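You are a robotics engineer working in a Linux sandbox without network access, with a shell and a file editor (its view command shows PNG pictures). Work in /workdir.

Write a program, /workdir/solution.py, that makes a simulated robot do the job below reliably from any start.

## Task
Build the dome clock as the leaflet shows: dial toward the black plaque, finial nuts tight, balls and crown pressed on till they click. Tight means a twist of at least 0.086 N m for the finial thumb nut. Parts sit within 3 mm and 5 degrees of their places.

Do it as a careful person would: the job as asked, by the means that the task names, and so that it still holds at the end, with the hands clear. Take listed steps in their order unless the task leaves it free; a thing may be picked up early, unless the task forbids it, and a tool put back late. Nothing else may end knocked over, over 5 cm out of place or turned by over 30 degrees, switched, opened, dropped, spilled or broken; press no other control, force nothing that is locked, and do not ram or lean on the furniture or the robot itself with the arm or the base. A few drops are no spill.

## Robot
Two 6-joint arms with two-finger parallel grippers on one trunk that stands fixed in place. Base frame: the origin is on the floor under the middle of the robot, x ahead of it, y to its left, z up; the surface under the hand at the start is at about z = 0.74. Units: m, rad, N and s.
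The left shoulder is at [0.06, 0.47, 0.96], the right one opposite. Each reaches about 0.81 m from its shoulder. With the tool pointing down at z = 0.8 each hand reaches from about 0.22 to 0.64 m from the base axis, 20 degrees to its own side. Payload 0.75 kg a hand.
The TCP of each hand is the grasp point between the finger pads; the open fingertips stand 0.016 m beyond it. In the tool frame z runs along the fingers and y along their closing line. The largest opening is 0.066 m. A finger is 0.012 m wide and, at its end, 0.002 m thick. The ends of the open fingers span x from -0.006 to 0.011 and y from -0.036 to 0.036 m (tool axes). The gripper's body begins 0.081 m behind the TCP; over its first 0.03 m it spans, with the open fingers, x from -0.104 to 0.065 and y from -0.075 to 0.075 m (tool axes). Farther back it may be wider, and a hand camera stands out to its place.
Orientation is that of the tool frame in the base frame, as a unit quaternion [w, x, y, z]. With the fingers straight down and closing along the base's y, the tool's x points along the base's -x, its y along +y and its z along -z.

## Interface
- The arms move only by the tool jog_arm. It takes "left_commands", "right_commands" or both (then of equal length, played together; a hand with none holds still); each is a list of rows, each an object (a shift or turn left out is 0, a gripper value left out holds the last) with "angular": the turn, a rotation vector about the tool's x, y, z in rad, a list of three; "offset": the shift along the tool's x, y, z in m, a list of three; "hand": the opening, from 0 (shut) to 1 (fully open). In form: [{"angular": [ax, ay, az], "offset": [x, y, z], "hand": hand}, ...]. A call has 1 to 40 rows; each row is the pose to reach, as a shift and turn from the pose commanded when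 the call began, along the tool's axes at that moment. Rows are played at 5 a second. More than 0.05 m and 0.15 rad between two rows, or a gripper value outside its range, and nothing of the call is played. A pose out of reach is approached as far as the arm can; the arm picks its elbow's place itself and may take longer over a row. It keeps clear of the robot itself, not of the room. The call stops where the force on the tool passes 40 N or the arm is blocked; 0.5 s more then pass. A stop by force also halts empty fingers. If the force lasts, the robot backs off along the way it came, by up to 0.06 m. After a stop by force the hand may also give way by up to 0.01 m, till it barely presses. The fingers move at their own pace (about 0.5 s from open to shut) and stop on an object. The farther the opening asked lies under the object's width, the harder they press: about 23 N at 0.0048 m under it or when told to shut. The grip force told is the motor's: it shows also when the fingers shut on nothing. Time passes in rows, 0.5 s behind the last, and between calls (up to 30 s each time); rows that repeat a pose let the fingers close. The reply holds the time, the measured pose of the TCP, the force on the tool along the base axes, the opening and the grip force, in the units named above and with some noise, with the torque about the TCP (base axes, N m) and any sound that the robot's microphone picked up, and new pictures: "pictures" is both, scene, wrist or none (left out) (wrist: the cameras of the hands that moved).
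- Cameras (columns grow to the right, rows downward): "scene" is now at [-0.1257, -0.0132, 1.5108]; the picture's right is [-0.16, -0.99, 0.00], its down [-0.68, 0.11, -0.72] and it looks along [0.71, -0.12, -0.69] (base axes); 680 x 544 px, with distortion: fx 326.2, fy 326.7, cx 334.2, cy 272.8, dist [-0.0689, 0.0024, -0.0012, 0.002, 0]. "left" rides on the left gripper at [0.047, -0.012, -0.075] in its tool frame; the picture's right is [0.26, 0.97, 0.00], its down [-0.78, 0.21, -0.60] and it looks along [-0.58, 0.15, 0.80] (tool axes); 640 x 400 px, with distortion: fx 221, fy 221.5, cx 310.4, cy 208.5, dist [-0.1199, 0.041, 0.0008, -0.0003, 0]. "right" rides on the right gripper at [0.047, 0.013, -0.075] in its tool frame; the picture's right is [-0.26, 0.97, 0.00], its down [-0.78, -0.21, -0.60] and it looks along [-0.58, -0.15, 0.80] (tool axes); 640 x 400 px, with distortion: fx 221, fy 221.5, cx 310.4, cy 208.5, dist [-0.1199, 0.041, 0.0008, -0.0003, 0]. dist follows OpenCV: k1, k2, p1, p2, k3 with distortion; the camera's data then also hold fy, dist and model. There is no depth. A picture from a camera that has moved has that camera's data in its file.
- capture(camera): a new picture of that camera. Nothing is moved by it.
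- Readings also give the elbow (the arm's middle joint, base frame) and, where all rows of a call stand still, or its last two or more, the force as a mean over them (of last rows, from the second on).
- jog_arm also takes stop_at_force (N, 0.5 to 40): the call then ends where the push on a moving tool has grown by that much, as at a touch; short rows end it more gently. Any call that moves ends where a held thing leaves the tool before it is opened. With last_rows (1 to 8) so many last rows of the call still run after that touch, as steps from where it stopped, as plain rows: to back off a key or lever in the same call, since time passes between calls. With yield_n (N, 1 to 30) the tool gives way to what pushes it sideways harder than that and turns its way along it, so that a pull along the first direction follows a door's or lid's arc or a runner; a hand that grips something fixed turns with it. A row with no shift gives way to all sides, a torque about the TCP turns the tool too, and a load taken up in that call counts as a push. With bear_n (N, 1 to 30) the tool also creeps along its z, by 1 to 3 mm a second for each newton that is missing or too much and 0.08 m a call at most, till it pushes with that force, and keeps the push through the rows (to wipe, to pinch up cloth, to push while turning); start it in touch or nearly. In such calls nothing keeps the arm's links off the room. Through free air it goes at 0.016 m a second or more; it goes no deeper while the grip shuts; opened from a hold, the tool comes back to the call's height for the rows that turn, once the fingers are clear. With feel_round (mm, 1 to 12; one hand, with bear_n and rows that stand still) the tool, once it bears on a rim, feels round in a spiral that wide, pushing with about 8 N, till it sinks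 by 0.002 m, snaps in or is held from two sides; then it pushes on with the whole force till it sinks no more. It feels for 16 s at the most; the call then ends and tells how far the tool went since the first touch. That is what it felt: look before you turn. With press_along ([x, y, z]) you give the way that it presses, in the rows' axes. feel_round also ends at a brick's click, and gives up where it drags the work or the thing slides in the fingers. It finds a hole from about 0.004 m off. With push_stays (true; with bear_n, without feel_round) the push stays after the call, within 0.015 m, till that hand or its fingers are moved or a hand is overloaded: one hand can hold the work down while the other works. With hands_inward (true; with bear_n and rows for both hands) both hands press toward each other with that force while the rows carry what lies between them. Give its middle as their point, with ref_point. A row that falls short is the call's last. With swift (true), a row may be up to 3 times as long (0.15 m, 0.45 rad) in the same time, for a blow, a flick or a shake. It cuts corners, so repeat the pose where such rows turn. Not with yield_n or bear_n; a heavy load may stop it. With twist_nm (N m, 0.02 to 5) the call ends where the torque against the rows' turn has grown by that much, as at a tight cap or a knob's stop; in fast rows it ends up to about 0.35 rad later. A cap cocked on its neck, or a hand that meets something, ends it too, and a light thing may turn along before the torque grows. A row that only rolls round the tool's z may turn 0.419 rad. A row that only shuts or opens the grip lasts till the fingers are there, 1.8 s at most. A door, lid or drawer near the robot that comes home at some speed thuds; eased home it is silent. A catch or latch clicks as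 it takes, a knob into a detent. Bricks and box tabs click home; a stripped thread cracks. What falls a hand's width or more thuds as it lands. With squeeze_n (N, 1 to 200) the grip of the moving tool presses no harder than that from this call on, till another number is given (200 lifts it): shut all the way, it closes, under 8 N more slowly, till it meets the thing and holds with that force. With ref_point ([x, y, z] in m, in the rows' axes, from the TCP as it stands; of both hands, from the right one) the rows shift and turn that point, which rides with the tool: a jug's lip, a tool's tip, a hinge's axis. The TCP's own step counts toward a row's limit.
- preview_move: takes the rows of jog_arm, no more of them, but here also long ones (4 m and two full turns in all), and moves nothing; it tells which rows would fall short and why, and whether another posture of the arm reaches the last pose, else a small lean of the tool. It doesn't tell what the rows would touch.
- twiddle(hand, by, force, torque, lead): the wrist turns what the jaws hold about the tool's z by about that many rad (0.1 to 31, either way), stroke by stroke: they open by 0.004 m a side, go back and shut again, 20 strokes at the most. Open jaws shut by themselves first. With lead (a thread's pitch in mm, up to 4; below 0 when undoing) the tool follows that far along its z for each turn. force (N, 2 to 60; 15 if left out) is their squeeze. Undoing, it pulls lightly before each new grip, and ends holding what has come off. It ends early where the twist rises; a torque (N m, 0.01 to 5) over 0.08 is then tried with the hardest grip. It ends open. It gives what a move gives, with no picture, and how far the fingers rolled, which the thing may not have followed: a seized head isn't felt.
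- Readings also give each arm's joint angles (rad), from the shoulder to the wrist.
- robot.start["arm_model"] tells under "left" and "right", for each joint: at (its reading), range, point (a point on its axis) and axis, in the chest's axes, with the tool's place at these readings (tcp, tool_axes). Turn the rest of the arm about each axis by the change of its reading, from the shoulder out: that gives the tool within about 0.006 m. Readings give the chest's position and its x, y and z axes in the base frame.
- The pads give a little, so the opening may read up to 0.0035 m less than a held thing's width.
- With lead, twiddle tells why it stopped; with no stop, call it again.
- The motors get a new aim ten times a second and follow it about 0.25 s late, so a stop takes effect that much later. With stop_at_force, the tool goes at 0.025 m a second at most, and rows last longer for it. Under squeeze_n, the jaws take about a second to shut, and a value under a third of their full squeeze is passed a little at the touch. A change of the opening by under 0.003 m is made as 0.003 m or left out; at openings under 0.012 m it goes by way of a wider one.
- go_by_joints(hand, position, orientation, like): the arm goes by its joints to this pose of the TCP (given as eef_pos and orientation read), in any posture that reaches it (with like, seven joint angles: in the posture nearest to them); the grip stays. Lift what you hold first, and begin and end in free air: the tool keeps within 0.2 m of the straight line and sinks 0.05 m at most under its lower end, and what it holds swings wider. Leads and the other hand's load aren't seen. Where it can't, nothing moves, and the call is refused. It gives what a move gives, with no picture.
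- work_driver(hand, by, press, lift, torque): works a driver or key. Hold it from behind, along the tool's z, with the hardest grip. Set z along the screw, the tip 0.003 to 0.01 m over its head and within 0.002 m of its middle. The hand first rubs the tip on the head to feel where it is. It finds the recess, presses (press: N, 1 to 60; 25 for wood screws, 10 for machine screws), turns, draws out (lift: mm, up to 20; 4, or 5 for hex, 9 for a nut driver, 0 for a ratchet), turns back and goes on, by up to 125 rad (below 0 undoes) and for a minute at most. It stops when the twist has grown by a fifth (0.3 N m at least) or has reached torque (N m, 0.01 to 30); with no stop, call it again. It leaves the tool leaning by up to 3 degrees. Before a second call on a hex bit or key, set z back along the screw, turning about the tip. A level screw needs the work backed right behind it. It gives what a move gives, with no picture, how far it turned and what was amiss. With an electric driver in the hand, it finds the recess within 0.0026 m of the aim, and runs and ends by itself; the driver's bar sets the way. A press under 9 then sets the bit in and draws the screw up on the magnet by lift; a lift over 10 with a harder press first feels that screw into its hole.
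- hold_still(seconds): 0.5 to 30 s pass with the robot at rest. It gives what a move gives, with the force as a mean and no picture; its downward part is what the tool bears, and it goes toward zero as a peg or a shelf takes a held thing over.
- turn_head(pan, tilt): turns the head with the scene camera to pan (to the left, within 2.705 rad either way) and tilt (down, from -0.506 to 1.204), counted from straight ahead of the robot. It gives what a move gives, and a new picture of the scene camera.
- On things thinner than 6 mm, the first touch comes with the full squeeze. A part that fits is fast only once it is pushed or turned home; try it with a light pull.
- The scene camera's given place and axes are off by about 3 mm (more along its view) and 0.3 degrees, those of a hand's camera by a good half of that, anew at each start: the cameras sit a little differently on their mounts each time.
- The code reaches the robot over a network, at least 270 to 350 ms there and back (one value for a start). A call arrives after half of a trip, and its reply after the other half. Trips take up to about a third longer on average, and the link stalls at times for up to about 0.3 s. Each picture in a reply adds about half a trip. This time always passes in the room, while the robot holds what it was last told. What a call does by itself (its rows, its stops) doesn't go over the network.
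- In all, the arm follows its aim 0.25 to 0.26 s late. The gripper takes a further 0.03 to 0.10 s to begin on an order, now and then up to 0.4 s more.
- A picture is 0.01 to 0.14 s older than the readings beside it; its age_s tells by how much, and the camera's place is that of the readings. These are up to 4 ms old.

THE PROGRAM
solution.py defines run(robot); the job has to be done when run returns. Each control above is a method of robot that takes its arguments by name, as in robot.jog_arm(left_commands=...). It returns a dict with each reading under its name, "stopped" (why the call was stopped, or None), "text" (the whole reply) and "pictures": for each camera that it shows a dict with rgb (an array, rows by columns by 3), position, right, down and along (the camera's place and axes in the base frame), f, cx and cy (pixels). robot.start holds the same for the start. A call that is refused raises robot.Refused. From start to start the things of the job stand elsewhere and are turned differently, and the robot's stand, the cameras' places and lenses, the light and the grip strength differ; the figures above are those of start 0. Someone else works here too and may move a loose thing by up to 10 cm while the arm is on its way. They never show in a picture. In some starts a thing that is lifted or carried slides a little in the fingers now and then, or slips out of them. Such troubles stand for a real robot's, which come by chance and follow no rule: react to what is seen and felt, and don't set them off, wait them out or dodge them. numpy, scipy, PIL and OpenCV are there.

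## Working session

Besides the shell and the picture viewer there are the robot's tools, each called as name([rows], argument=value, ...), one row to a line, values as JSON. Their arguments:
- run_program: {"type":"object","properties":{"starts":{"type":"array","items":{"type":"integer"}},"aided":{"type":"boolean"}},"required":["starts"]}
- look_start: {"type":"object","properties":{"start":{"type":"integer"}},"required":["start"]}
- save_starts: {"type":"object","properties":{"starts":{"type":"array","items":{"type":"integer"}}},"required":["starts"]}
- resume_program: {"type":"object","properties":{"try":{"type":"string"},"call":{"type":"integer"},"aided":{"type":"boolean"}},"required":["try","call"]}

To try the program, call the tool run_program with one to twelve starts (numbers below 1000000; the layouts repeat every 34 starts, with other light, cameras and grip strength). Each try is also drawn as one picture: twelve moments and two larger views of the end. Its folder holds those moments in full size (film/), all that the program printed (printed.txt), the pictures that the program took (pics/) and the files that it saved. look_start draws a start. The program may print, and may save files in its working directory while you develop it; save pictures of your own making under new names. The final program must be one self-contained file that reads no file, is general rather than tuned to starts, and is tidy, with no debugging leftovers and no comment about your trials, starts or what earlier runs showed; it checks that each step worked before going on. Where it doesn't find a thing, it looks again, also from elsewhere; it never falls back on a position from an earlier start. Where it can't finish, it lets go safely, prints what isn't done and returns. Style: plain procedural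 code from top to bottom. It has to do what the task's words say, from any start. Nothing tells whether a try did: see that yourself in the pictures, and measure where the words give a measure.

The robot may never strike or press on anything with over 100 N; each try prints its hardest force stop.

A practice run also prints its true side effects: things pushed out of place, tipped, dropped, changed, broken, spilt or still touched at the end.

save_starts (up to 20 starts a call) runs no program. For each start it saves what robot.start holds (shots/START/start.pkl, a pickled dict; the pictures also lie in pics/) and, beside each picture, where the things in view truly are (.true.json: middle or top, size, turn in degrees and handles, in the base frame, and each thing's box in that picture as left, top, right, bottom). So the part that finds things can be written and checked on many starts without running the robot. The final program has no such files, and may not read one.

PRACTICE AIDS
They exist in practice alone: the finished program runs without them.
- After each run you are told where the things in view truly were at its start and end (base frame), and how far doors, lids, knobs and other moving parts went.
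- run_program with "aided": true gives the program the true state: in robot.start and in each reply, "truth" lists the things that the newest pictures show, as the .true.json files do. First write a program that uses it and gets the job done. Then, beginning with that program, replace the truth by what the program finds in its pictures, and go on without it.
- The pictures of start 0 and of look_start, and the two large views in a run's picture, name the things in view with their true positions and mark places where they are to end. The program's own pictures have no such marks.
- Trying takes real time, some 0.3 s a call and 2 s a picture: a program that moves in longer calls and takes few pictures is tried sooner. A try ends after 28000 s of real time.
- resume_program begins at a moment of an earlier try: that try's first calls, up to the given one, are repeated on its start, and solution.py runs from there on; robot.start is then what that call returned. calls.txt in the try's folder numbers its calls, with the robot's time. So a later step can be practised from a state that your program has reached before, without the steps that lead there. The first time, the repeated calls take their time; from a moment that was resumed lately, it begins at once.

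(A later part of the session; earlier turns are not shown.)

```bash
cd /workdir; cat src/i_finding.py src/j_looking.py
```

```text
# ---------------------------------------------------------------- finding things in pictures

BOARD_TOP = 0.008
PLATFORM_REST = 0.0195
# The parts in the order in which they are sought; the small ones are told apart together.
GROUPS = [["pillar 1", "pillar 2"], ["platform"], ["movement"], ["pendulum"], ["dome"],
          ["ball 1", "ball 2", "ball 3", "ball 4", "nut 1", "nut 2", "crown"]]
# How each kind may rest: the tilt of its axis (degrees), the count of headings to try, and how unlikely that is.
RESTS = {"ball": [(0, 1, 0)], "nut": [(90, 12, 0), (0, 1, 0.12)], "crown": [(90, 12, 0)],
         "pillar": [(0, 1, 0), (90, 18, 0.1)], "pendulum": [(0, 32, 0), (35, 30, 0.05), (111, 24, 0.1)],
         "platform": [(0, 24, 0)], "movement": [(0, 16, 0)], "dome": [(0, 1, 0)]}
# Points on the base's plaque and on the movement's dial: neither is brass, and both face their own -y.
FRONTS = {"base": box_piece((-9, -3, 3, 9), (-76.3,), (11.5, 13)), "movement": box_piece((-16, -8, 8, 16), (-18.4,), (24, 47))}


def largest_blob(mask):
    labels, _ = ndimage.label(ndimage.binary_opening(mask > 0.5, iterations=2))
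    sizes = np.bincount(labels.ravel(), minlength=2)
    return np.argwhere(labels == 1 + sizes[1:].argmax())[:, ::-1]


def map_room(view):
    """Finds the table top and the leaflet that stands on it in the head's picture."""
    top = largest_blob(view["table"])
    if len(top) < 5000:
        raise RuntimeError("the table is not in sight")
    edges = ConvexHull(points_at_height(view, top, TABLE)[:, :2]).equations
    grid = np.stack(np.meshgrid(np.arange(0.1, 0.9, 0.01), np.arange(-0.8, 0.8, 0.01)), -1).reshape(-1, 2)
    below = points_at_height(view, np.stack(np.meshgrid(*map(np.arange, view["table"].shape[::-1])), -1), TABLE)
    room, shown = [-(points[..., :2] @ edges[:, :2].T + edges[:, 2]).max(-1) for points in (grid, below)]
    shown = shown > 0.01
    paper = largest_blob(shown & (view["rgb"].min(2) > 1.25 * np.median(sample(view["rgb"], top[None, ::20])[..., 1])))
    if len(paper) > 500:
        foot = np.array([(x, paper[paper[:, 0] == x, 1].max()) for x in np.unique(paper[:, 0])])
        foot = level = points_at_height(view, foot, TABLE)[:, :2]
        for limit in (0.04, 0.015, 0.006):
            slope, front = np.polyfit(level[:, 1], level[:, 0], 1)
            level = foot[foot[:, 0] < front + slope * foot[:, 1] + limit]
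        wall = grid[(np.abs(grid[:, 0] - front - slope * grid[:, 1] - 0.05) < 0.055)
                    & (grid[:, 1] > foot[:, 1].min() - 0.01) & (grid[:, 1] < foot[:, 1].max() + 0.01)]
        ROOM["leaflet"] = np.array([[x, y, z] for x, y in wall[::2] for z in np.arange(TABLE, TABLE + 0.29, 0.02)])
        ROOM["stand"] = body_of(ROOM["leaflet"])
        room = np.minimum(room, KDTree(wall).query(grid)[0])
        sheet = cv2.fillConvexPoly(np.zeros_like(view["covered"]), cv2.convexHull(paper.astype(np.int32)), 1)
        shown &= sheet == 0
        room[sample(sheet, pixels_of(view, np.c_[grid, np.full(len(grid), TABLE)])[None])[0] > 0] = 0
    free = (room > 0.001) & (np.min([np.linalg.norm(grid - SHOULDER[hand][:2], axis=1) for hand in HANDS], axis=0) < 0.78)
    ROOM.update(table=grid[free], inside=room[free], shown=shown)


def find_wood(view):
    """Finds the board and the crown's block in the head's picture, by their colour and sizes."""
    wood = ndimage.binary_closing(view["wood"] * ROOM["shown"], iterations=2)
    for name, height, least, turn in (("board", BOARD_TOP, 1000, 0.06), ("block", 0.015, 60, 0.3)):
        blob = largest_blob(wood)
        if name not in THINGS and len(blob) > least:
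            (x, y), (long, wide), angle = cv2.minAreaRect(points_at_height(view, blob, TABLE + height)[:, :2].astype(np.float32))
            put(name, pose_of([x, y, TABLE], rot_z((angle + 90 * (wide > long)) * DEG)), doubt_of(0.008, turn))
        if name in THINGS:
            grown = place_of(THINGS[name]) @ np.diag([1.2, 1.2, 1.2, 1])
            wood &= paint(view, KINDS[name]["solid"], grown, np.zeros_like(view["covered"])) == 0


def find_disc(view):
    """Finds the base in the head's picture as the largest patch of brass; how it is turned stays open."""
    blob = largest_blob(view["brass"] * ROOM["shown"])
    if len(blob) < 400:
        raise RuntimeError("the base is not in sight")
    middle = np.median(points_at_height(view, blob, TABLE + 0.02), axis=0)
    turn = place_of(THINGS["base"])[:3, :3] if "base" in THINGS else None
    put_disc(pose_of([middle[0], middle[1], TABLE], turn), 0.015)


def find_rods(views, within):
    """Turns the base, by 'within' at most, so that its rods stand where the views show thin pale tips."""
    base, yaws = place_of(THINGS["base"]), np.arange(-within, within, DEG)
    tips = np.array([carry(spun(base, yaw), box_piece((-ROD, ROD), (0,), (ROD_TOP - 10, ROD_TOP - 4))) for yaw in yaws])
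    for view in views:
        locate(view)
        blue = view["rgb"][..., 2]
        view["thin"] = np.clip(cv2.GaussianBlur(blue - cv2.morphologyEx(blue, cv2.MORPH_OPEN, np.ones((9, 9))), (0, 0), 1.5), 0, 30)
    THINGS["base"]["stay"]["sightings"] = []
    put("base", spun(base, yaws[votes(views, tips, "thin")[0].sum(1).argmax()]), doubt_of(0.002, 0.04))
    for view in views:
        notice(view, ["base"])


def support(kind, spots):
    """How high above the table a thing rests at these spots."""
    if "board" not in THINGS:
        return np.zeros(spots.shape[:-1])
    board = place_of(THINGS["board"])
    local = np.abs((spots - board[:2, 3]) @ board[:2, :2])
    return (local < [0.115, 0.085]).all(-1) * (PLATFORM_REST if kind == "platform" else BOARD_TOP)


def brass_spots(views, kind, count):
    """The places where most views agree on brass at the height of such a thing's middle."""
    low, high = ROOM["table"].min(0) - 0.01, ROOM["table"].max(0) + 0.01
    grid = np.stack(np.meshgrid(*[np.arange(a, b, 0.003) for a, b in zip(low, high)]), -1)
    height = {"pendulum": 0.016, "nut": 0.008, "crown": 0.008}.get(kind, outer_body(kind)["middle"][2])
    shown, seen = votes(views, np.dstack([grid, TABLE + height + support(kind, grid)]))
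    share = ndimage.gaussian_filter(shown / (seen + 0.3), {"pendulum": 4, "platform": 5, "movement": 4}.get(kind, 1.5))
    peaks = (share == ndimage.maximum_filter(share, 7)) & (share > 0.2)
    spots = grid[peaks][np.argsort(-share[peaks])]
    return spots[KDTree(ROOM["table"][ROOM["inside"] > 0.025]).query(spots)[0] < 0.01][:count]


def coarseness(view, point):
    """The size of a pixel at the point; infinite if the point is out of sight."""
    return norm(point - view["pose"][:3, 3]) / view["focal"][0] if in_sight(view, pixels_of(view, point)) else np.inf


def likeness(views, kind, pose):
    """How well such a thing at about this pose explains the nearest views, and where they would have it."""
    body, stuff = KINDS[kind]["features"][0]
    sizes = np.array([coarseness(view, carry(pose, body["middle"])) for view in views])
    total, weights, place = 0.0, 1e-9, 1e-9 * pose[:3, 3]
    for k in np.argsort(sizes)[:min(4, np.isfinite(sizes).sum())]:
        score, moved = match(views[k], body, stuff, pose, 0.006 + 0.2 * body["radius"])
        total, weights, place = total + score / sizes[k], weights + 1 / sizes[k], place + moved[:3, 3] / sizes[k]
    return total / (weights + 50), pose_of(place / weights, pose[:3, :3])


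def rests_at(views, kind, spot):
    """The ways in which such a thing may rest at the spot, each with its score, the likeliest first."""
    options = []
    for tilt, count, odd in RESTS[kind]:
        for k in range(count if tilt else count // max(KINDS[kind]["turns"], 1)):
            pose = shifted(resting(kind, spot, tilt * DEG, k * 2 * np.pi / count), support(kind, spot) * UP)
            score, pose = likeness(views, kind, pose)
            options.append((score - odd, pose))
    return sorted(options, key=lambda option: -option[0])


def put_at_rest(name, pose, shift, turn):
    """Notes a thing on the table; the turn of a round one that stands upright doesn't matter."""
    return put(name, pose, doubt_of(shift, turn if KINDS[kind_named(name)]["turns"] or not upright(pose) else 0.002))


def find(names, views):
    """Seeks the named things among the brass that nothing else accounts for, and that no other kind explains better."""
    kinds = [kind_named(name) for name in names]
    rivals = {kind_named(name) for group in GROUPS if names[0] in group for name in group}
    for name in set(names) & set(THINGS):
        THINGS.pop(name)["stay"]["sightings"] = []
    for view in views:
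        locate(view)
    clear = [without_others(view, glass=True) for view in views]
    spots = brass_spots(clear, kinds[0], 2 * len(names) + 6)
    rests = {kind: [rests_at(clear, kind, spot)[0] for spot in spots] for kind in rivals}
    scores = {kind: np.array([score for score, _ in rests[kind]]) for kind in rivals}
    best = np.max(list(scores.values()), axis=0)
    table = np.array([scores[kind] - 2 * np.maximum(best - scores[kind] - 0.12, 0) for kind in kinds])
    for row, column in zip(*linear_sum_assignment(table, maximize=True)):
        if table[row, column] > 0.4:
            put_at_rest(names[row], rests[kinds[row]][column][1], 0.004, 0.25)
    for view in views:
        notice(view, names)


def refit(thing, view):
    """Fits the likeliest ways of resting to the edges in a close view, and keeps the best. False if none suits."""
    name, kind, was, best = thing["name"], thing["kind"], place_of(thing), (0.0, None)
    clear = without_others(view, name)
    for bonus, pose in [(0.1, was)] + [(0.0, pose) for _, pose in rests_at([clear], kind, middle_of(thing)[:2])[:6]]:
        spread = doubt_of(0.002, 0.2 if KINDS[kind]["turns"] or not upright(pose) else 0.002)
        pose = fit(clear, thing["features"], pose, spread, (8, 6, 4, 3, 2))["pose"]
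        found = good_fit(clear, thing["features"], pose, spread / 3, 0.45, (3, 2))
        score = (found["share"] if found else 0.2) + likeness([clear], kind, pose)[0] + bonus
        best = max(best, (score, pose), key=lambda option: option[0])
    if best[0] < 0.9:
        return False
    if np.abs(twist_between(was, best[1])[3:]).max() > 0.05 or gap(was, best[1]) > 0.002:
        thing["stay"]["sightings"] = []
        put_at_rest(name, best[1], 0.002, 0.05)
    elif name in view["seen"]:
        return True
    return bool(notice(view, [name]))


def find_turn(thing, first, views, within):
    """Finds how a part on the base is turned and tilted, by fits from many guesses round the first."""
    best = (-1.0, None)
    tilts = (-0.06, 0, 0.06) if thing["kind"] == "pendulum" else (0,)
    spread = doubt_of(0.0007, 0.05, 0.04 if thing["kind"] == "pendulum" else 0.003, 0.0004)
    for view in views:
        locate(view)
    for yaw in np.arange(-within, within + DEG, 4 * DEG):
        for tilt in [(x, y) for x in tilts for y in tilts]:
            found = fit(views[0], thing["features"], twisted(pose_of(first[:3, 3], rot_z(yaw_of(first) + yaw)),
                                                             np.r_[0, 0, 0, tilt, 0]), spread, (4, 3, 2))
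            counts = [fit(view, thing["features"], found["pose"], spread / 4, (2,))["count"] for view in views[1:]]
            best = max(best, (found["count"] + sum(counts), found["pose"]), key=lambda option: option[0])
    features, where = thing["features"], thing["where"]
    put(thing["name"], best[1], spread / [1, 1, 1, 2, 2, 2]).update(features=features, where=where)
    return sum(thing["name"] in notice(view, [thing["name"]]) for view in views)


def front_evidence(thing, views):
    """Above 0 if the views show the plaque or the dial where the thing's pose has it, below 0 if they show it opposite."""
    evidence = 0.0
    for sign, pose in ((1, place_of(thing)), (-1, spun(place_of(thing), np.pi))):
        points = carry(pose, FRONTS[thing["kind"]])
        for view in views:
            facing = -unit(view["pose"][:3, 3] - points[0]) @ pose[:3, 1]
            blueness, seen = votes([without_others(view, thing["name"])], points[None], "blueness")
            if facing > 0.3 and seen.all():
                sharp = min(1.5, 0.001 / coarseness(view, points[0]))
                evidence += sign * facing * sharp * np.clip((np.median(blueness) - 0.53) / 0.15, -1.5, 1.5)
    return evidence


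def turn_about(thing):
    """Takes a thing's front to be where its back was thought to be; what it carries stays where it is."""
    for rider in riders(thing["name"]):
        rider["mount"] = spun(np.eye(4), np.pi) @ rider["mount"]
    put(thing["name"], spun(place_of(thing), np.pi), doubt_of(0.002, 0.03))


# ---------------------------------------------------------------- going to look

# Poses of the left hand (the right one mirrors them) from which its camera overlooks the table: x, y, heading, lean.
OVERLOOKS = ((0.36, 0.38, 0, -15), (0.45, 0.42, -90, 0), (0.40, 0.20, -30, -15), (0.40, 0.12, 30, 0))


def take_in(view):
    """Measures what the view shows, and forgets the loose things that it shows to be gone."""
    view["seen"] = notice(view)
    for thing in list(THINGS.values()):
        if thing["where"] == "loose" and thing["name"] not in view["seen"] and gone(thing, view):
            if thing["name"] == "base":
                raise RuntimeError("the base is no longer where it was")
            lose(thing)
    return view


def look(hand):
    return take_in(picture(hand))


def look_for(thing, hand):
    """Takes a picture with the hand, and tells whether it shows the thing; one that may have toppled is fitted afresh."""
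    view = look(hand)
    seen = thing["name"] in view["seen"]
    if thing["name"] not in THINGS or thing["where"] != "loose" or thing["kind"] not in RESTS:
        return thing["name"] in THINGS and (seen or thing["where"] == "built")
    if seen and thing["kind"] in ("ball", "platform", "movement", "dome"):
        return True
    return refit(thing, view) or seen


def park():
    for hand in HANDS:
        travel(hand, PARKED)


def overview():
    park()
    return view_of(order("turn_head", pan=0.0, tilt=0.85), "scene")


def open_wide(hand):
    if not held_by(hand) and width_now(hand) < WIDEST - 0.004:
        set_opening(hand, WIDEST)


def high_views():
    views = []
    for hand in HANDS:
        side = -MIRROR[hand]
        for x, y, heading, lean in () if held_by(hand) else OVERLOOKS:
            tool = pose_of([x, side * y, TABLE + 0.29], tool_rot(side * heading * DEG, lean * DEG))
            views.append(look_from(hand, true_joints(hand, tool)))
    return views


def blocked(point, eye, cloud):
    """True if something stands between the eye and the point's neighbourhood."""
    line, cloud = unit(eye - point), cloud.T - point
    along = cloud @ line
    near = (along > 0.07) & (along < norm(eye - point))
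    return bool((np.linalg.norm(cloud[near] - along[near, None] * line, axis=1) < 0.012).any())


def viewpoint(point, distance, earlier=(), hands=HANDS, side=None):
    """A hand and its joint angles for a picture of the point from about so far, or None.

    The picture is to be unlike the earlier views, and to look along the line 'side' either way if that is given.
    """
    options, cloud = [], obstacles()
    sights = [unit(point - view["pose"][:3, 3]) for view in earlier]
    for hand in hands:
        here, busy = joints_now(hand), bool(held_by(hand))
        for lean, heading, more in product((-30, -10, 10, 30, 45), range(0, 360, 20), (0, 0.05, 0.12)):
            rot = tool_rot(heading * DEG, lean * DEG)
            tool = pose_of(point - (distance + more) * rot[:, 2], rot)
            q, sight = true_joints(hand, tool), unit(point - carry(tool, MOUNT[hand][:3, 3]))
            if strain(q) < 2:
                cost = strain(q) + 15 * more + 0.1 * norm(q - here) + 0.2 * abs(lean - 5) * DEG + 3 * busy
                cost += sum(2 * np.exp(-(norm(sight - other) / 0.6) ** 2) for other in sights)
                options.append((cost + (0 if side is None else 4 * (1 - abs(sight @ side))), hand, q))
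    best = (np.inf, None)
    for cost, hand, q in sorted(options, key=lambda option: option[0]):
        if cost < best[0] and clearance(hand, q, WIDEST, cloud, load_of(hand), 0.03) > 0.02:
            eye = carry(true_tool(hand, q), MOUNT[hand][:3, 3])
            best = min(best, (cost + 3 * blocked(point, eye, cloud), (hand, q)), key=lambda option: option[0])
    return best[1]


def look_from(hand, q):
    open_wide(hand)
    travel(hand, q)
    return picture(hand)


def look_at(point, distance, earlier=(), side=None):
    place = viewpoint(point, distance, earlier, HANDS, side)
    if not place:
        raise RuntimeError("no hand can get a look there")
    return look_from(*place)


def missing():
    return [names for names in ([name for name in group if name not in THINGS] for group in GROUPS) if names]


def vague(name, views, limit):
    return name in THINGS and min(coarseness(view, middle_of(THINGS[name])) for view in views) > limit


def confirm(names, views):
    """Adds views from close by till they bear out where the named parts were found; what stays vague is dropped."""
    for _ in range(3):
        count = len(views)
        for name in names:
            if vague(name, views, 0.001):
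                views += close_views([middle_of(THINGS[name])], 0.09, 1)
        if len(views) == count:
            break
        find(names, views)
    for name in names:
        if vague(name, views, 0.0015):
            del THINGS[name]


def close_views(points, distance, count):
    """So many views of each of the points, as far as the hands can get them."""
    views = []
    for point in points:
        first = len(views)
        for _ in range(count):
            place = viewpoint(np.array(point), distance, views[first:])
            if place:
                views.append(take_in(look_from(*place)))
    return views


def blind_spots(views):
    """A few places in the midst of those parts of the table that the views hide or show too coarsely."""
    spots, sharpness, chosen = np.c_[ROOM["table"], np.full(len(ROOM["table"]), TABLE + 0.008)], 0, []
    for view in views:
        clear = without_others(view, glass=True)
        pixel = np.linalg.norm(spots - view["pose"][:3, 3], axis=1) / view["focal"][0]
        sharpness += in_sight(clear, pixels_of(clear, spots)) * (0.004 / pixel) ** 2
    free = KDTree(obstacles()[:2].T).query(spots[:, :2], distance_upper_bound=0.02)[0] > 0.008
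    spots = spots[(sharpness < 1) & free & (ROOM["inside"] > 0.025)]
    while len(spots) > 3 and len(chosen) < 4:
        chosen.append(spots[KDTree(spots).query_ball_point(spots, 0.08, return_length=True).argmax()])
        spots = spots[np.linalg.norm(spots - chosen[-1], axis=1) > 0.1]
    return chosen


def more_views(stage, views):
    """Further views in the search for the missing parts, ever farther afield."""
    if stage == 0:
        return []
    if stage == 1:
        return close_views([carry(LOST[name], outer_body(kind_named(name))["middle"])
                            for names in missing() for name in names if name in LOST], 0.17, 3)
    if stage == 2:
        return close_views(blind_spots(views), 0.15, 2)
    if stage == 3:
        return [take_in(view) for view in high_views()]
    return close_views([[x, y, TABLE] for x in (0.28, 0.55) for y in (-0.45, -0.15, 0.15, 0.45)], 0.2, 1)


def search(views):
    """Finds the missing parts: in these views, else round where they were last, else anywhere on the table."""
    for stage in range(5):
        count = len(views)
        views += more_views(stage, views)
        sought = missing() if stage == 0 or len(views) > count else []
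        for names in sought:
            find(names, views)
        for names in sought:
            confirm(names, views)
        if ["movement"] in sought and "movement" in THINGS:
            check_front("movement")
        if not missing():
            return


def survey():
    """Finds everything on the table, and with that the errors of the arms and cameras."""
    for hand in HANDS:
        play(hand, [shifted(ARMS[hand]["aim"], max(0.01, TABLE + 0.32 - ARMS[hand]["aim"][2, 3]) * UP)])
    views = [overview()]
    map_room(views[0])
    find_disc(views[0])
    find_wood(views[0])
    views += high_views()
    for view in views:
        notice(view)
    find_rods(views, np.pi / 2)
    search(views)
    if "board" in THINGS and "platform" in THINGS:
        if carry(inverse(place_of(THINGS["board"])), middle_of(THINGS["platform"]))[1] < 0:
            turn_about(THINGS["board"])


def take_stock():
    """Looks the table over again after something was lost or moved."""
    view = overview()
    if "base" not in notice(view) or gone(THINGS["base"], view):
        find_disc(view)
        notice(view, ["base"])
    take_in(view)
    find_wood(view)
    if built("pendulum") and not built("dome") or not turn_known():
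        settle_base(60 * DEG)
    search([view])


def settle_base(within):
    """Measures the base from several sides. It may have turned by 'within', which its rods show, or the platform on them."""
    put_disc(place_of(THINGS["base"]), 0.006)
    views, free = [], [hand for hand in HANDS if not held_by(hand)]
    for hand in sorted(free * 2, key=lambda hand: (parked(hand), hand)):
        place = viewpoint(middle_of(THINGS["base"]) + 0.03 * UP, 0.13, views, [hand])
        if place:
            views.append(look_from(*place))
    if not any(["base" in take_in(view)["seen"] for view in views]):
        raise RuntimeError("the base is not where it was expected")
    if built("platform"):
        examine_top(within)
    else:
        find_rods(views, within)


def check_front(name):
    """Makes sure, from the side, which way the plaque or the dial faces. False if that can't be made out."""
    thing, views = THINGS[name], []
    for count in range(4):
        views.append(take_in(look_at(middle_of(thing), 0.13, views, side=place_of(thing)[:3, 1])))
        if name not in THINGS:
            raise RuntimeError("the %s is not where it was" % name)
        evidence = front_evidence(thing, views)
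        if abs(evidence) > (0.8 if count < 3 else 0.3):
            if evidence < 0:
                turn_about(thing)
            return True
    return False


def examine(name, within):
    """Measures a part on the base from two sides, or more at need; it may have turned by 'within'."""
    was, views = place_of(watch("base", doubt_of(0.002, 0.03))), []
    thing = watch(name, doubt_of(0.001))
    pose = place_of(thing)
    for count in range(4):
        views.append(look_at(carry(pose, thing["features"][0][0]["middle"]), 0.075, views))
        notice(views[-1], ["base"])
        slid = (place_of(THINGS["base"])[:3, 3] - was[:3, 3]) * [1, 1, 0]
        if count and find_turn(thing, shifted(pose, slid), views, within) >= 2:
            return thing
    fasten(thing, "base", place_of(THINGS["base"]) @ inverse(was) @ pose)
    raise RuntimeError("the %s doesn't show on the base as it should" % name)


def examine_top(within):
    """The platform, or the movement on it, shows how the base stands, also once the nuts hide the rods."""
    top, base = THINGS["movement" if built("movement") else "platform"], THINGS["base"]
    turn = yaw_of(place_of(top)) - yaw_of(place_of(base))
    pose = place_of(examine(top["name"], within))
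    put("base", pose_of(place_of(base)[:3, 3], rot_z(yaw_of(pose) - turn)), doubt_of(0.001, 0.01))
    fasten(top, "base", pose)


def sits(thing, heights=(0.0,)):
    """True if a close view shows the small part where it was put on the clock, or one of these heights above that."""
    views, features = [], [(outer_body(thing["kind"]), "any")]
    for _ in range(3):
        views.append(look_at(middle_of(thing), 0.07, views))
        poses = [shifted(place_of(thing), height * UP) for height in heights]
        if any(fit(views[-1], features, pose, doubt_of(0.001, 0.002, 0.01, 0.001), (3, 2, 2))["share"] > 0.6 for pose in poses):
            return True
    return False
```

```bash
cd /workdir; cat src/k_handling.py
```

```text
# ---------------------------------------------------------------- taking things and setting them down

# Where a part is tried when it doesn't go in at once.
SEARCH = [np.zeros(3)] * 3 + [radius * MM * np.array([np.cos(a), np.sin(a), 0])
                              for radius, count in ((1.4, 5), (2.5, 5)) for a in np.arange(count) * 2 * np.pi / count + radius]


def tool_for(thing, pose, height=0.0):
    """The tool's pose that has the held thing so high above this pose."""
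    return shifted(pose, height * UP) @ inverse(thing["in_hand"])


def squared(in_hand, plan):
    """A pose in the hand once the pads have centred the thing and turned it square to them."""
    pinch = carry(plan["grip"], plan["pad"])
    rot = rot_between(in_hand[:3, :3] @ plan["grip"][:3, 1], np.array([0, 1.0, 0])) @ in_hand[:3, :3]
    return pose_of(carry(in_hand, pinch) * [1, 0, 1] - rot @ pinch, rot)


def measure_held(thing, view, shift):
    """Corrects the thing's pose in the hand by a picture.

    It is taken to be within about 'shift' of where it was, unless it clearly shows to have slid farther between the pads.
    """
    kind, tool = thing["kind"], view["tool"]
    pose, features, lever = tool @ thing["in_hand"], KINDS[kind]["features"], np.eye(6)
    lever[:3, 3:] = np.cross(np.eye(3), thing["in_hand"][:3, 3] - thing["hold"]["pad"]).T
    axes = np.kron(np.eye(2), tool[:3, :3]) @ lever

    def spread(shift, turn):
        sideways = min(0.3 * turn, 0.006)
        return axes @ np.diag(np.array([shift, 0.0005, shift, sideways, turn, sideways]) ** 2) @ axes.T

    near = spread(shift, 0.002 if kind in ("ball", "dome") else 20 * shift)
    found = good_fit(view, features, pose, near, 0.55)
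    if not found:
        across = unit(np.cross(thing["hold"]["pad"] - MOUNT[view["camera"]][:3, 3], [0, 1, 0]))
        turns = np.array([0] if kind == "ball" else [-0.12, 0, 0.12])
        starts = [twisted(pose, axes @ np.r_[slip * across, 0, turn, 0]) for slip in np.arange(-5, 6, 2.5) * MM for turn in turns]
        fits = [good_fit(view, features, start, spread(0.0015, 0.002 + 0.4 * turns.max()), 0.65, (7, 5, 3, 2)) for start in starts]
        least = 0.12 + fit(view, [(body, "any") for body, _ in features], pose, near)["share"]
        found = max((found for found in fits if found and found["share"] > least), key=lambda found: found["share"], default=None)
    if found:
        thing["in_hand"] = inverse(tool) @ found["pose"]
    return bool(found)


def lower(hand, goal, heights, steer=0.55):
    """Steps down through these heights above the goal, steering with the wrist. False at a touch."""
    for height in heights:
        if not sink(hand, shifted(goal, height * UP)):
            return False
        nudge(hand, steer * np.clip(miss(hand, goal), -0.003, 0.003))
    return True


def rise(hand, height):
    """Straight up, slowly at first."""
    start = tool_now(hand)
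    if height > 0.02:
        slide(hand, shifted(start, 0.012 * UP), pace=0.006, learn=False)
    return slide(hand, shifted(start, height * UP), pace=0.015)


def reach_for(thing, plan):
    """Brings the open fingers round the thing, making sure on the way that it is still there."""
    hand, was = plan["hand"], place_of(thing)
    ARMS[hand]["point"] = plan["pad"]
    open_wide(hand)
    travel(hand, plan["take"]["path"][-1])
    seen = look_for(thing, hand)
    set_opening(hand, plan["opening"])
    for height in (0.035, 0.018):
        if not seen and thing["where"] == "loose" and thing["name"] != "base":
            lose(thing)
        if not seen or gap(was, place_of(thing)) > 0.008 or norm(twist_between(was, place_of(thing))[3:]) > 0.3:
            raise RuntimeError("the %s is not where it was" % thing["kind"])
        slide(hand, shifted(place_of(thing) @ plan["grip"], height * UP))
        if height > 0.02:
            seen = look_for(thing, hand) or thing["name"] in THINGS
    lower(hand, place_of(thing) @ plan["grip"], (0.011, 0.005, 0))


def grasp(thing, plan):
    """Shuts the fingers on the thing, and checks by their opening that they have it."""
    hand = plan["hand"]
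    reach_for(thing, plan)
    set_opening(hand, 0)
    if abs(width_now(hand) - plan["width"]) > 0.003:
        set_opening(hand, plan["opening"])
        if thing["where"] == "loose" and thing["name"] != "base":
            lose(thing)
        raise RuntimeError("the fingers didn't shut on the %s" % thing["kind"])


def take(thing, plan):
    hand = plan["hand"]
    grasp(thing, plan)
    thing.update(where=hand, in_hand=squared(inverse(tool_now(hand)) @ place_of(thing), plan), width=plan["width"],
                 hold={key: plan[key] for key in ("pad", "width", "opening")} | {"cost": 0.0})
    rise(hand, LIFT)
    measure_held(thing, picture(hand), 0.001)


def bring(thing, plan, goal):
    """Carries the held thing to the top of the plan's way down to the goal."""
    hand = plan["hand"]
    ARMS[hand]["point"] = thing["in_hand"][:3, 3]
    q = true_joints(hand, tool_for(thing, goal, plan["set"]["rise"]), plan["set"]["path"][-1])
    travel(hand, plan["set"]["path"][-1] if q is None else q)


def set_down(thing, plan):
    """Sets the held thing on the table at the plan's goal and sees where it came to rest."""
    hand, goal = plan["hand"], plan["goal"]
    bring(thing, plan, goal)
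    measure_held(thing, look(hand), 0.0007)
    for height in (0.03, 0.012):
        slide(hand, tool_for(thing, goal, height))
    lower(hand, tool_for(thing, goal), (0.005, 0.002, 0, -0.002))
    put_at_rest(thing["name"], goal, 0.003, 0.2)
    set_opening(hand, plan["opening"] - 0.004)
    rise(hand, LIFT)
    open_wide(hand)
    if not look_for(thing, hand):
        lose(thing)
        raise RuntimeError("the %s didn't stay where it was set down" % thing["kind"])


def shift_aside(name, onward):
    """Moves the thing to a free place from which 'onward' has a good plan. False if there is none."""
    thing = THINGS[name]
    plan = plan_stop(thing, onward)
    if plan and thing["where"] not in HANDS:
        take(thing, plan)
    if plan:
        set_down(thing, plan)
    return bool(plan)


def has_grip(thing):
    """True if a hand can take the thing where it is."""
    here, cloud = place_of(thing), obstacles([thing["name"]])
    own = carry(here, KINDS[thing["kind"]]["skin"]).T
    places = [(station(hand, here @ grip["grip"], LIFT), grip) for hand in HANDS for grip in grips_on(thing["kind"], here)]
    return any(place["cost"] < 3 and crowding(place, grip["opening"], cloud, own) < 2
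               for place, grip in sorted(places, key=lambda pair: pair[0]["cost"]))


def put_away(thing):
    """Moves a thing to a free place from which it can be taken again."""
    return shift_aside(thing["name"], lambda pose: plan_carry(thing, pose, all_round(pose, 4), LIFT))


def grip_with(thing, other, pose):
    """True if a hand could take the thing, were the other one at this pose."""
    stay = other["stay"]
    other["stay"] = dict(stay, pose=pose)
    free = has_grip(thing)
    other["stay"] = stay
    return free


def clear_round(thing):
    """Moves away the loose part that keeps the hands from the thing. False if there is none."""
    here = place_of(thing)
    others = [other for other in THINGS.values() if other is not thing and other["where"] == "loose"
              and other["kind"] not in ("base", *FIXTURES) and gap(place_of(other), here) < 0.3]
    for other in sorted(others, key=lambda other: gap(place_of(other), here) - outer_body(other["kind"])["middle"][2]):
        def onward(pose):
            return grip_with(thing, other, pose) and plan_carry(other, pose, all_round(pose, 4), LIFT)

        if grip_with(thing, other, pose_of()) and shift_aside(other["name"], onward):
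            return True
    return False


def make_ready(name, onward):
    """The plan that 'onward' makes for the thing, after stops on the table to turn it or bring it nearer where need be."""
    for stops in range(5):
        if name not in THINGS:
            raise RuntimeError("the %s is not to be found" % kind_named(name))
        thing = THINGS[name]
        plan = onward(starting_pose(thing))
        if plan and plan["cost"] < 6 + 3 * stops:
            return plan
        if not (thing["where"] == "loose" and not has_grip(thing) and clear_round(thing)) and not shift_aside(name, onward):
            break
    if not plan:
        raise RuntimeError("no hand can bring the %s to its place" % kind_named(name))
    return plan


def let_down(hand, goal, entry, short):
    """Lets the held thing down till the tool is at the goal, or 'short' of it; it meets its mate 'entry' above the goal.

    Tells whether it got there.
    """
    def height():
        return -miss(hand, goal)[2]

    lower(hand, goal, entry + np.array([0.014, 0.009, 0.004]))
    near = np.arange(entry - 0.001, max(entry - 0.010, short + 0.002), -0.004)
    lower(hand, goal, [*near, *np.arange(entry - 0.022, short + 0.006, -0.015), short + 0.001], steer=0)
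    for _ in range(30):
        before = height()
        if before < short - 0.003 or not press(hand, goal, 7) or before - height() < 0.001:
            break
    return height() < short + min(0.3 * entry, 0.0025 + 0.04 * entry)


def seat_part(name, host, mounts, entry, drop, short=0.0):
    """Fetches a part and lets it down onto its host, at the handiest of these poses in the host's frame.

    The fingers still hold it then, but it counts as built. Tells the plan that was followed.
    """
    def onward(pose):
        return plan_carry(THINGS[name], pose, [levelled(place_of(THINGS[host]) @ mount) for mount in mounts], drop)

    watch("base", doubt_of(0.001, 0.015))
    plan = make_ready(name, onward)
    thing, hand = THINGS[name], plan["hand"]
    mount = min(mounts, key=lambda mount: norm(twist_between(place_of(THINGS[host]) @ mount, plan["goal"])))
    if thing["where"] not in HANDS:
        preview(plan)
        take(thing, plan)

    def seat():
        return levelled(place_of(THINGS[host]) @ mount)

    bring(thing, plan, seat())
    for height in np.linspace(drop, entry + 0.022, 2 + int((drop - entry) / 0.06))[1:]:
        measure_held(thing, look(hand), 0.0007)
        slide(hand, tool_for(thing, seat(), height))
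    for attempt, offset in enumerate(SEARCH):
        was, view = tool_for(thing, seat()), look(hand)
        measure_held(thing, view, 0.0007)
        if attempt and host == "pendulum":
            find_turn(watch(host, doubt_of(0.001)), place_of(THINGS[host]), [view], 20 * DEG)
        if norm(twist_between(was, tool_for(thing, seat())) * [1, 1, 0, 0.1, 0.1, 0.1]) > 0.002:
            for height in (0.032, 0.022):
                slide(hand, shifted(tool_for(thing, seat(), entry + height), offset), pace=0.01)
        rocked = (levelled(place_of(THINGS[host])) @ mount)[2, 3] - seat()[2, 3]
        NOW["heard"] = ""
        if let_down(hand, shifted(tool_for(thing, seat()), offset), entry, short + rocked) or clicked():
            fasten(thing, host, place_of(THINGS[host]) @ mount)
            thing["fast"] = clicked()
            return plan
        for height in (0.035, 0.026):
            slide(hand, shifted(tool_for(thing, seat(), entry + height), offset), pace=0.01)
        if host != "pendulum":
            watch(host, doubt_of(0.0007, 0.012))
    slide(hand, tool_for(thing, seat(), drop))
    put_away(thing)
    raise RuntimeError("the %s doesn't go on" % thing["kind"])


def preview(plan):
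    """A look at the seat with the empty hand, from the posture in which the part will come."""
    hand, cloud = plan["hand"], obstacles()
    for q in plan["set"]["path"][-2:]:
        if clearance(hand, q, WIDEST, cloud) > 0.008:
            open_wide(hand)
            travel(hand, q)
            look(hand)
            return


def leave(plan):
    """Lets go of a part that has been seated."""
    set_opening(plan["hand"], plan["opening"] - 0.004)
    rise(plan["hand"], min(plan["set"]["rise"], LIFT))


def press_on(thing, top, opening):
    """Presses on the thing's top with the fingertips, harder and harder till it clicks. False if it doesn't."""
    point, cloud, places = np.array([0.0045, 0, 0.016]), obstacles([thing["name"]]), []
    for hand in HANDS:
        for lean in (0, 15 * DEG):
            for heading in np.arange(SPOKES) * 2 * np.pi / SPOKES:
                rot = tool_rot(heading, lean)
                place = station(hand, pose_of(carry(place_of(thing), top * UP) - rot @ point, rot), 0.05)
                if place["path"]:
                    places.append((place["cost"] + 4 * lean + 0.1 * norm(place["path"][-1] - joints_now(hand)), place))
    places = [(cost + crowding(place, opening, cloud), place) for cost, place in sorted(places, key=lambda pair: pair[0])[:40]]
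    cost, place = min(places, key=lambda pair: pair[0], default=(np.inf, None))
    if cost == np.inf:
        raise RuntimeError("no hand can press on the %s" % thing["kind"])
    hand, goal = place["hand"], place["tool"]
    ARMS[hand]["point"], NOW["heard"] = point, ""
    set_opening(hand, opening)
    travel(hand, place["path"][-1])
    for height in (0.032, 0.018):
        slide(hand, shifted(goal, height * UP))
    lower(hand, goal, (0.013, 0.008, 0.003))
    lower(hand, goal, (0, -0.003), steer=0)
    for force in (6, 10, 14, 18, 22, 26, 30):
        if clicked() or norm(miss(hand, goal)) > 0.009 or not press(hand, goal, force):
            break
    rise(hand, 0.05)
    return clicked()
```

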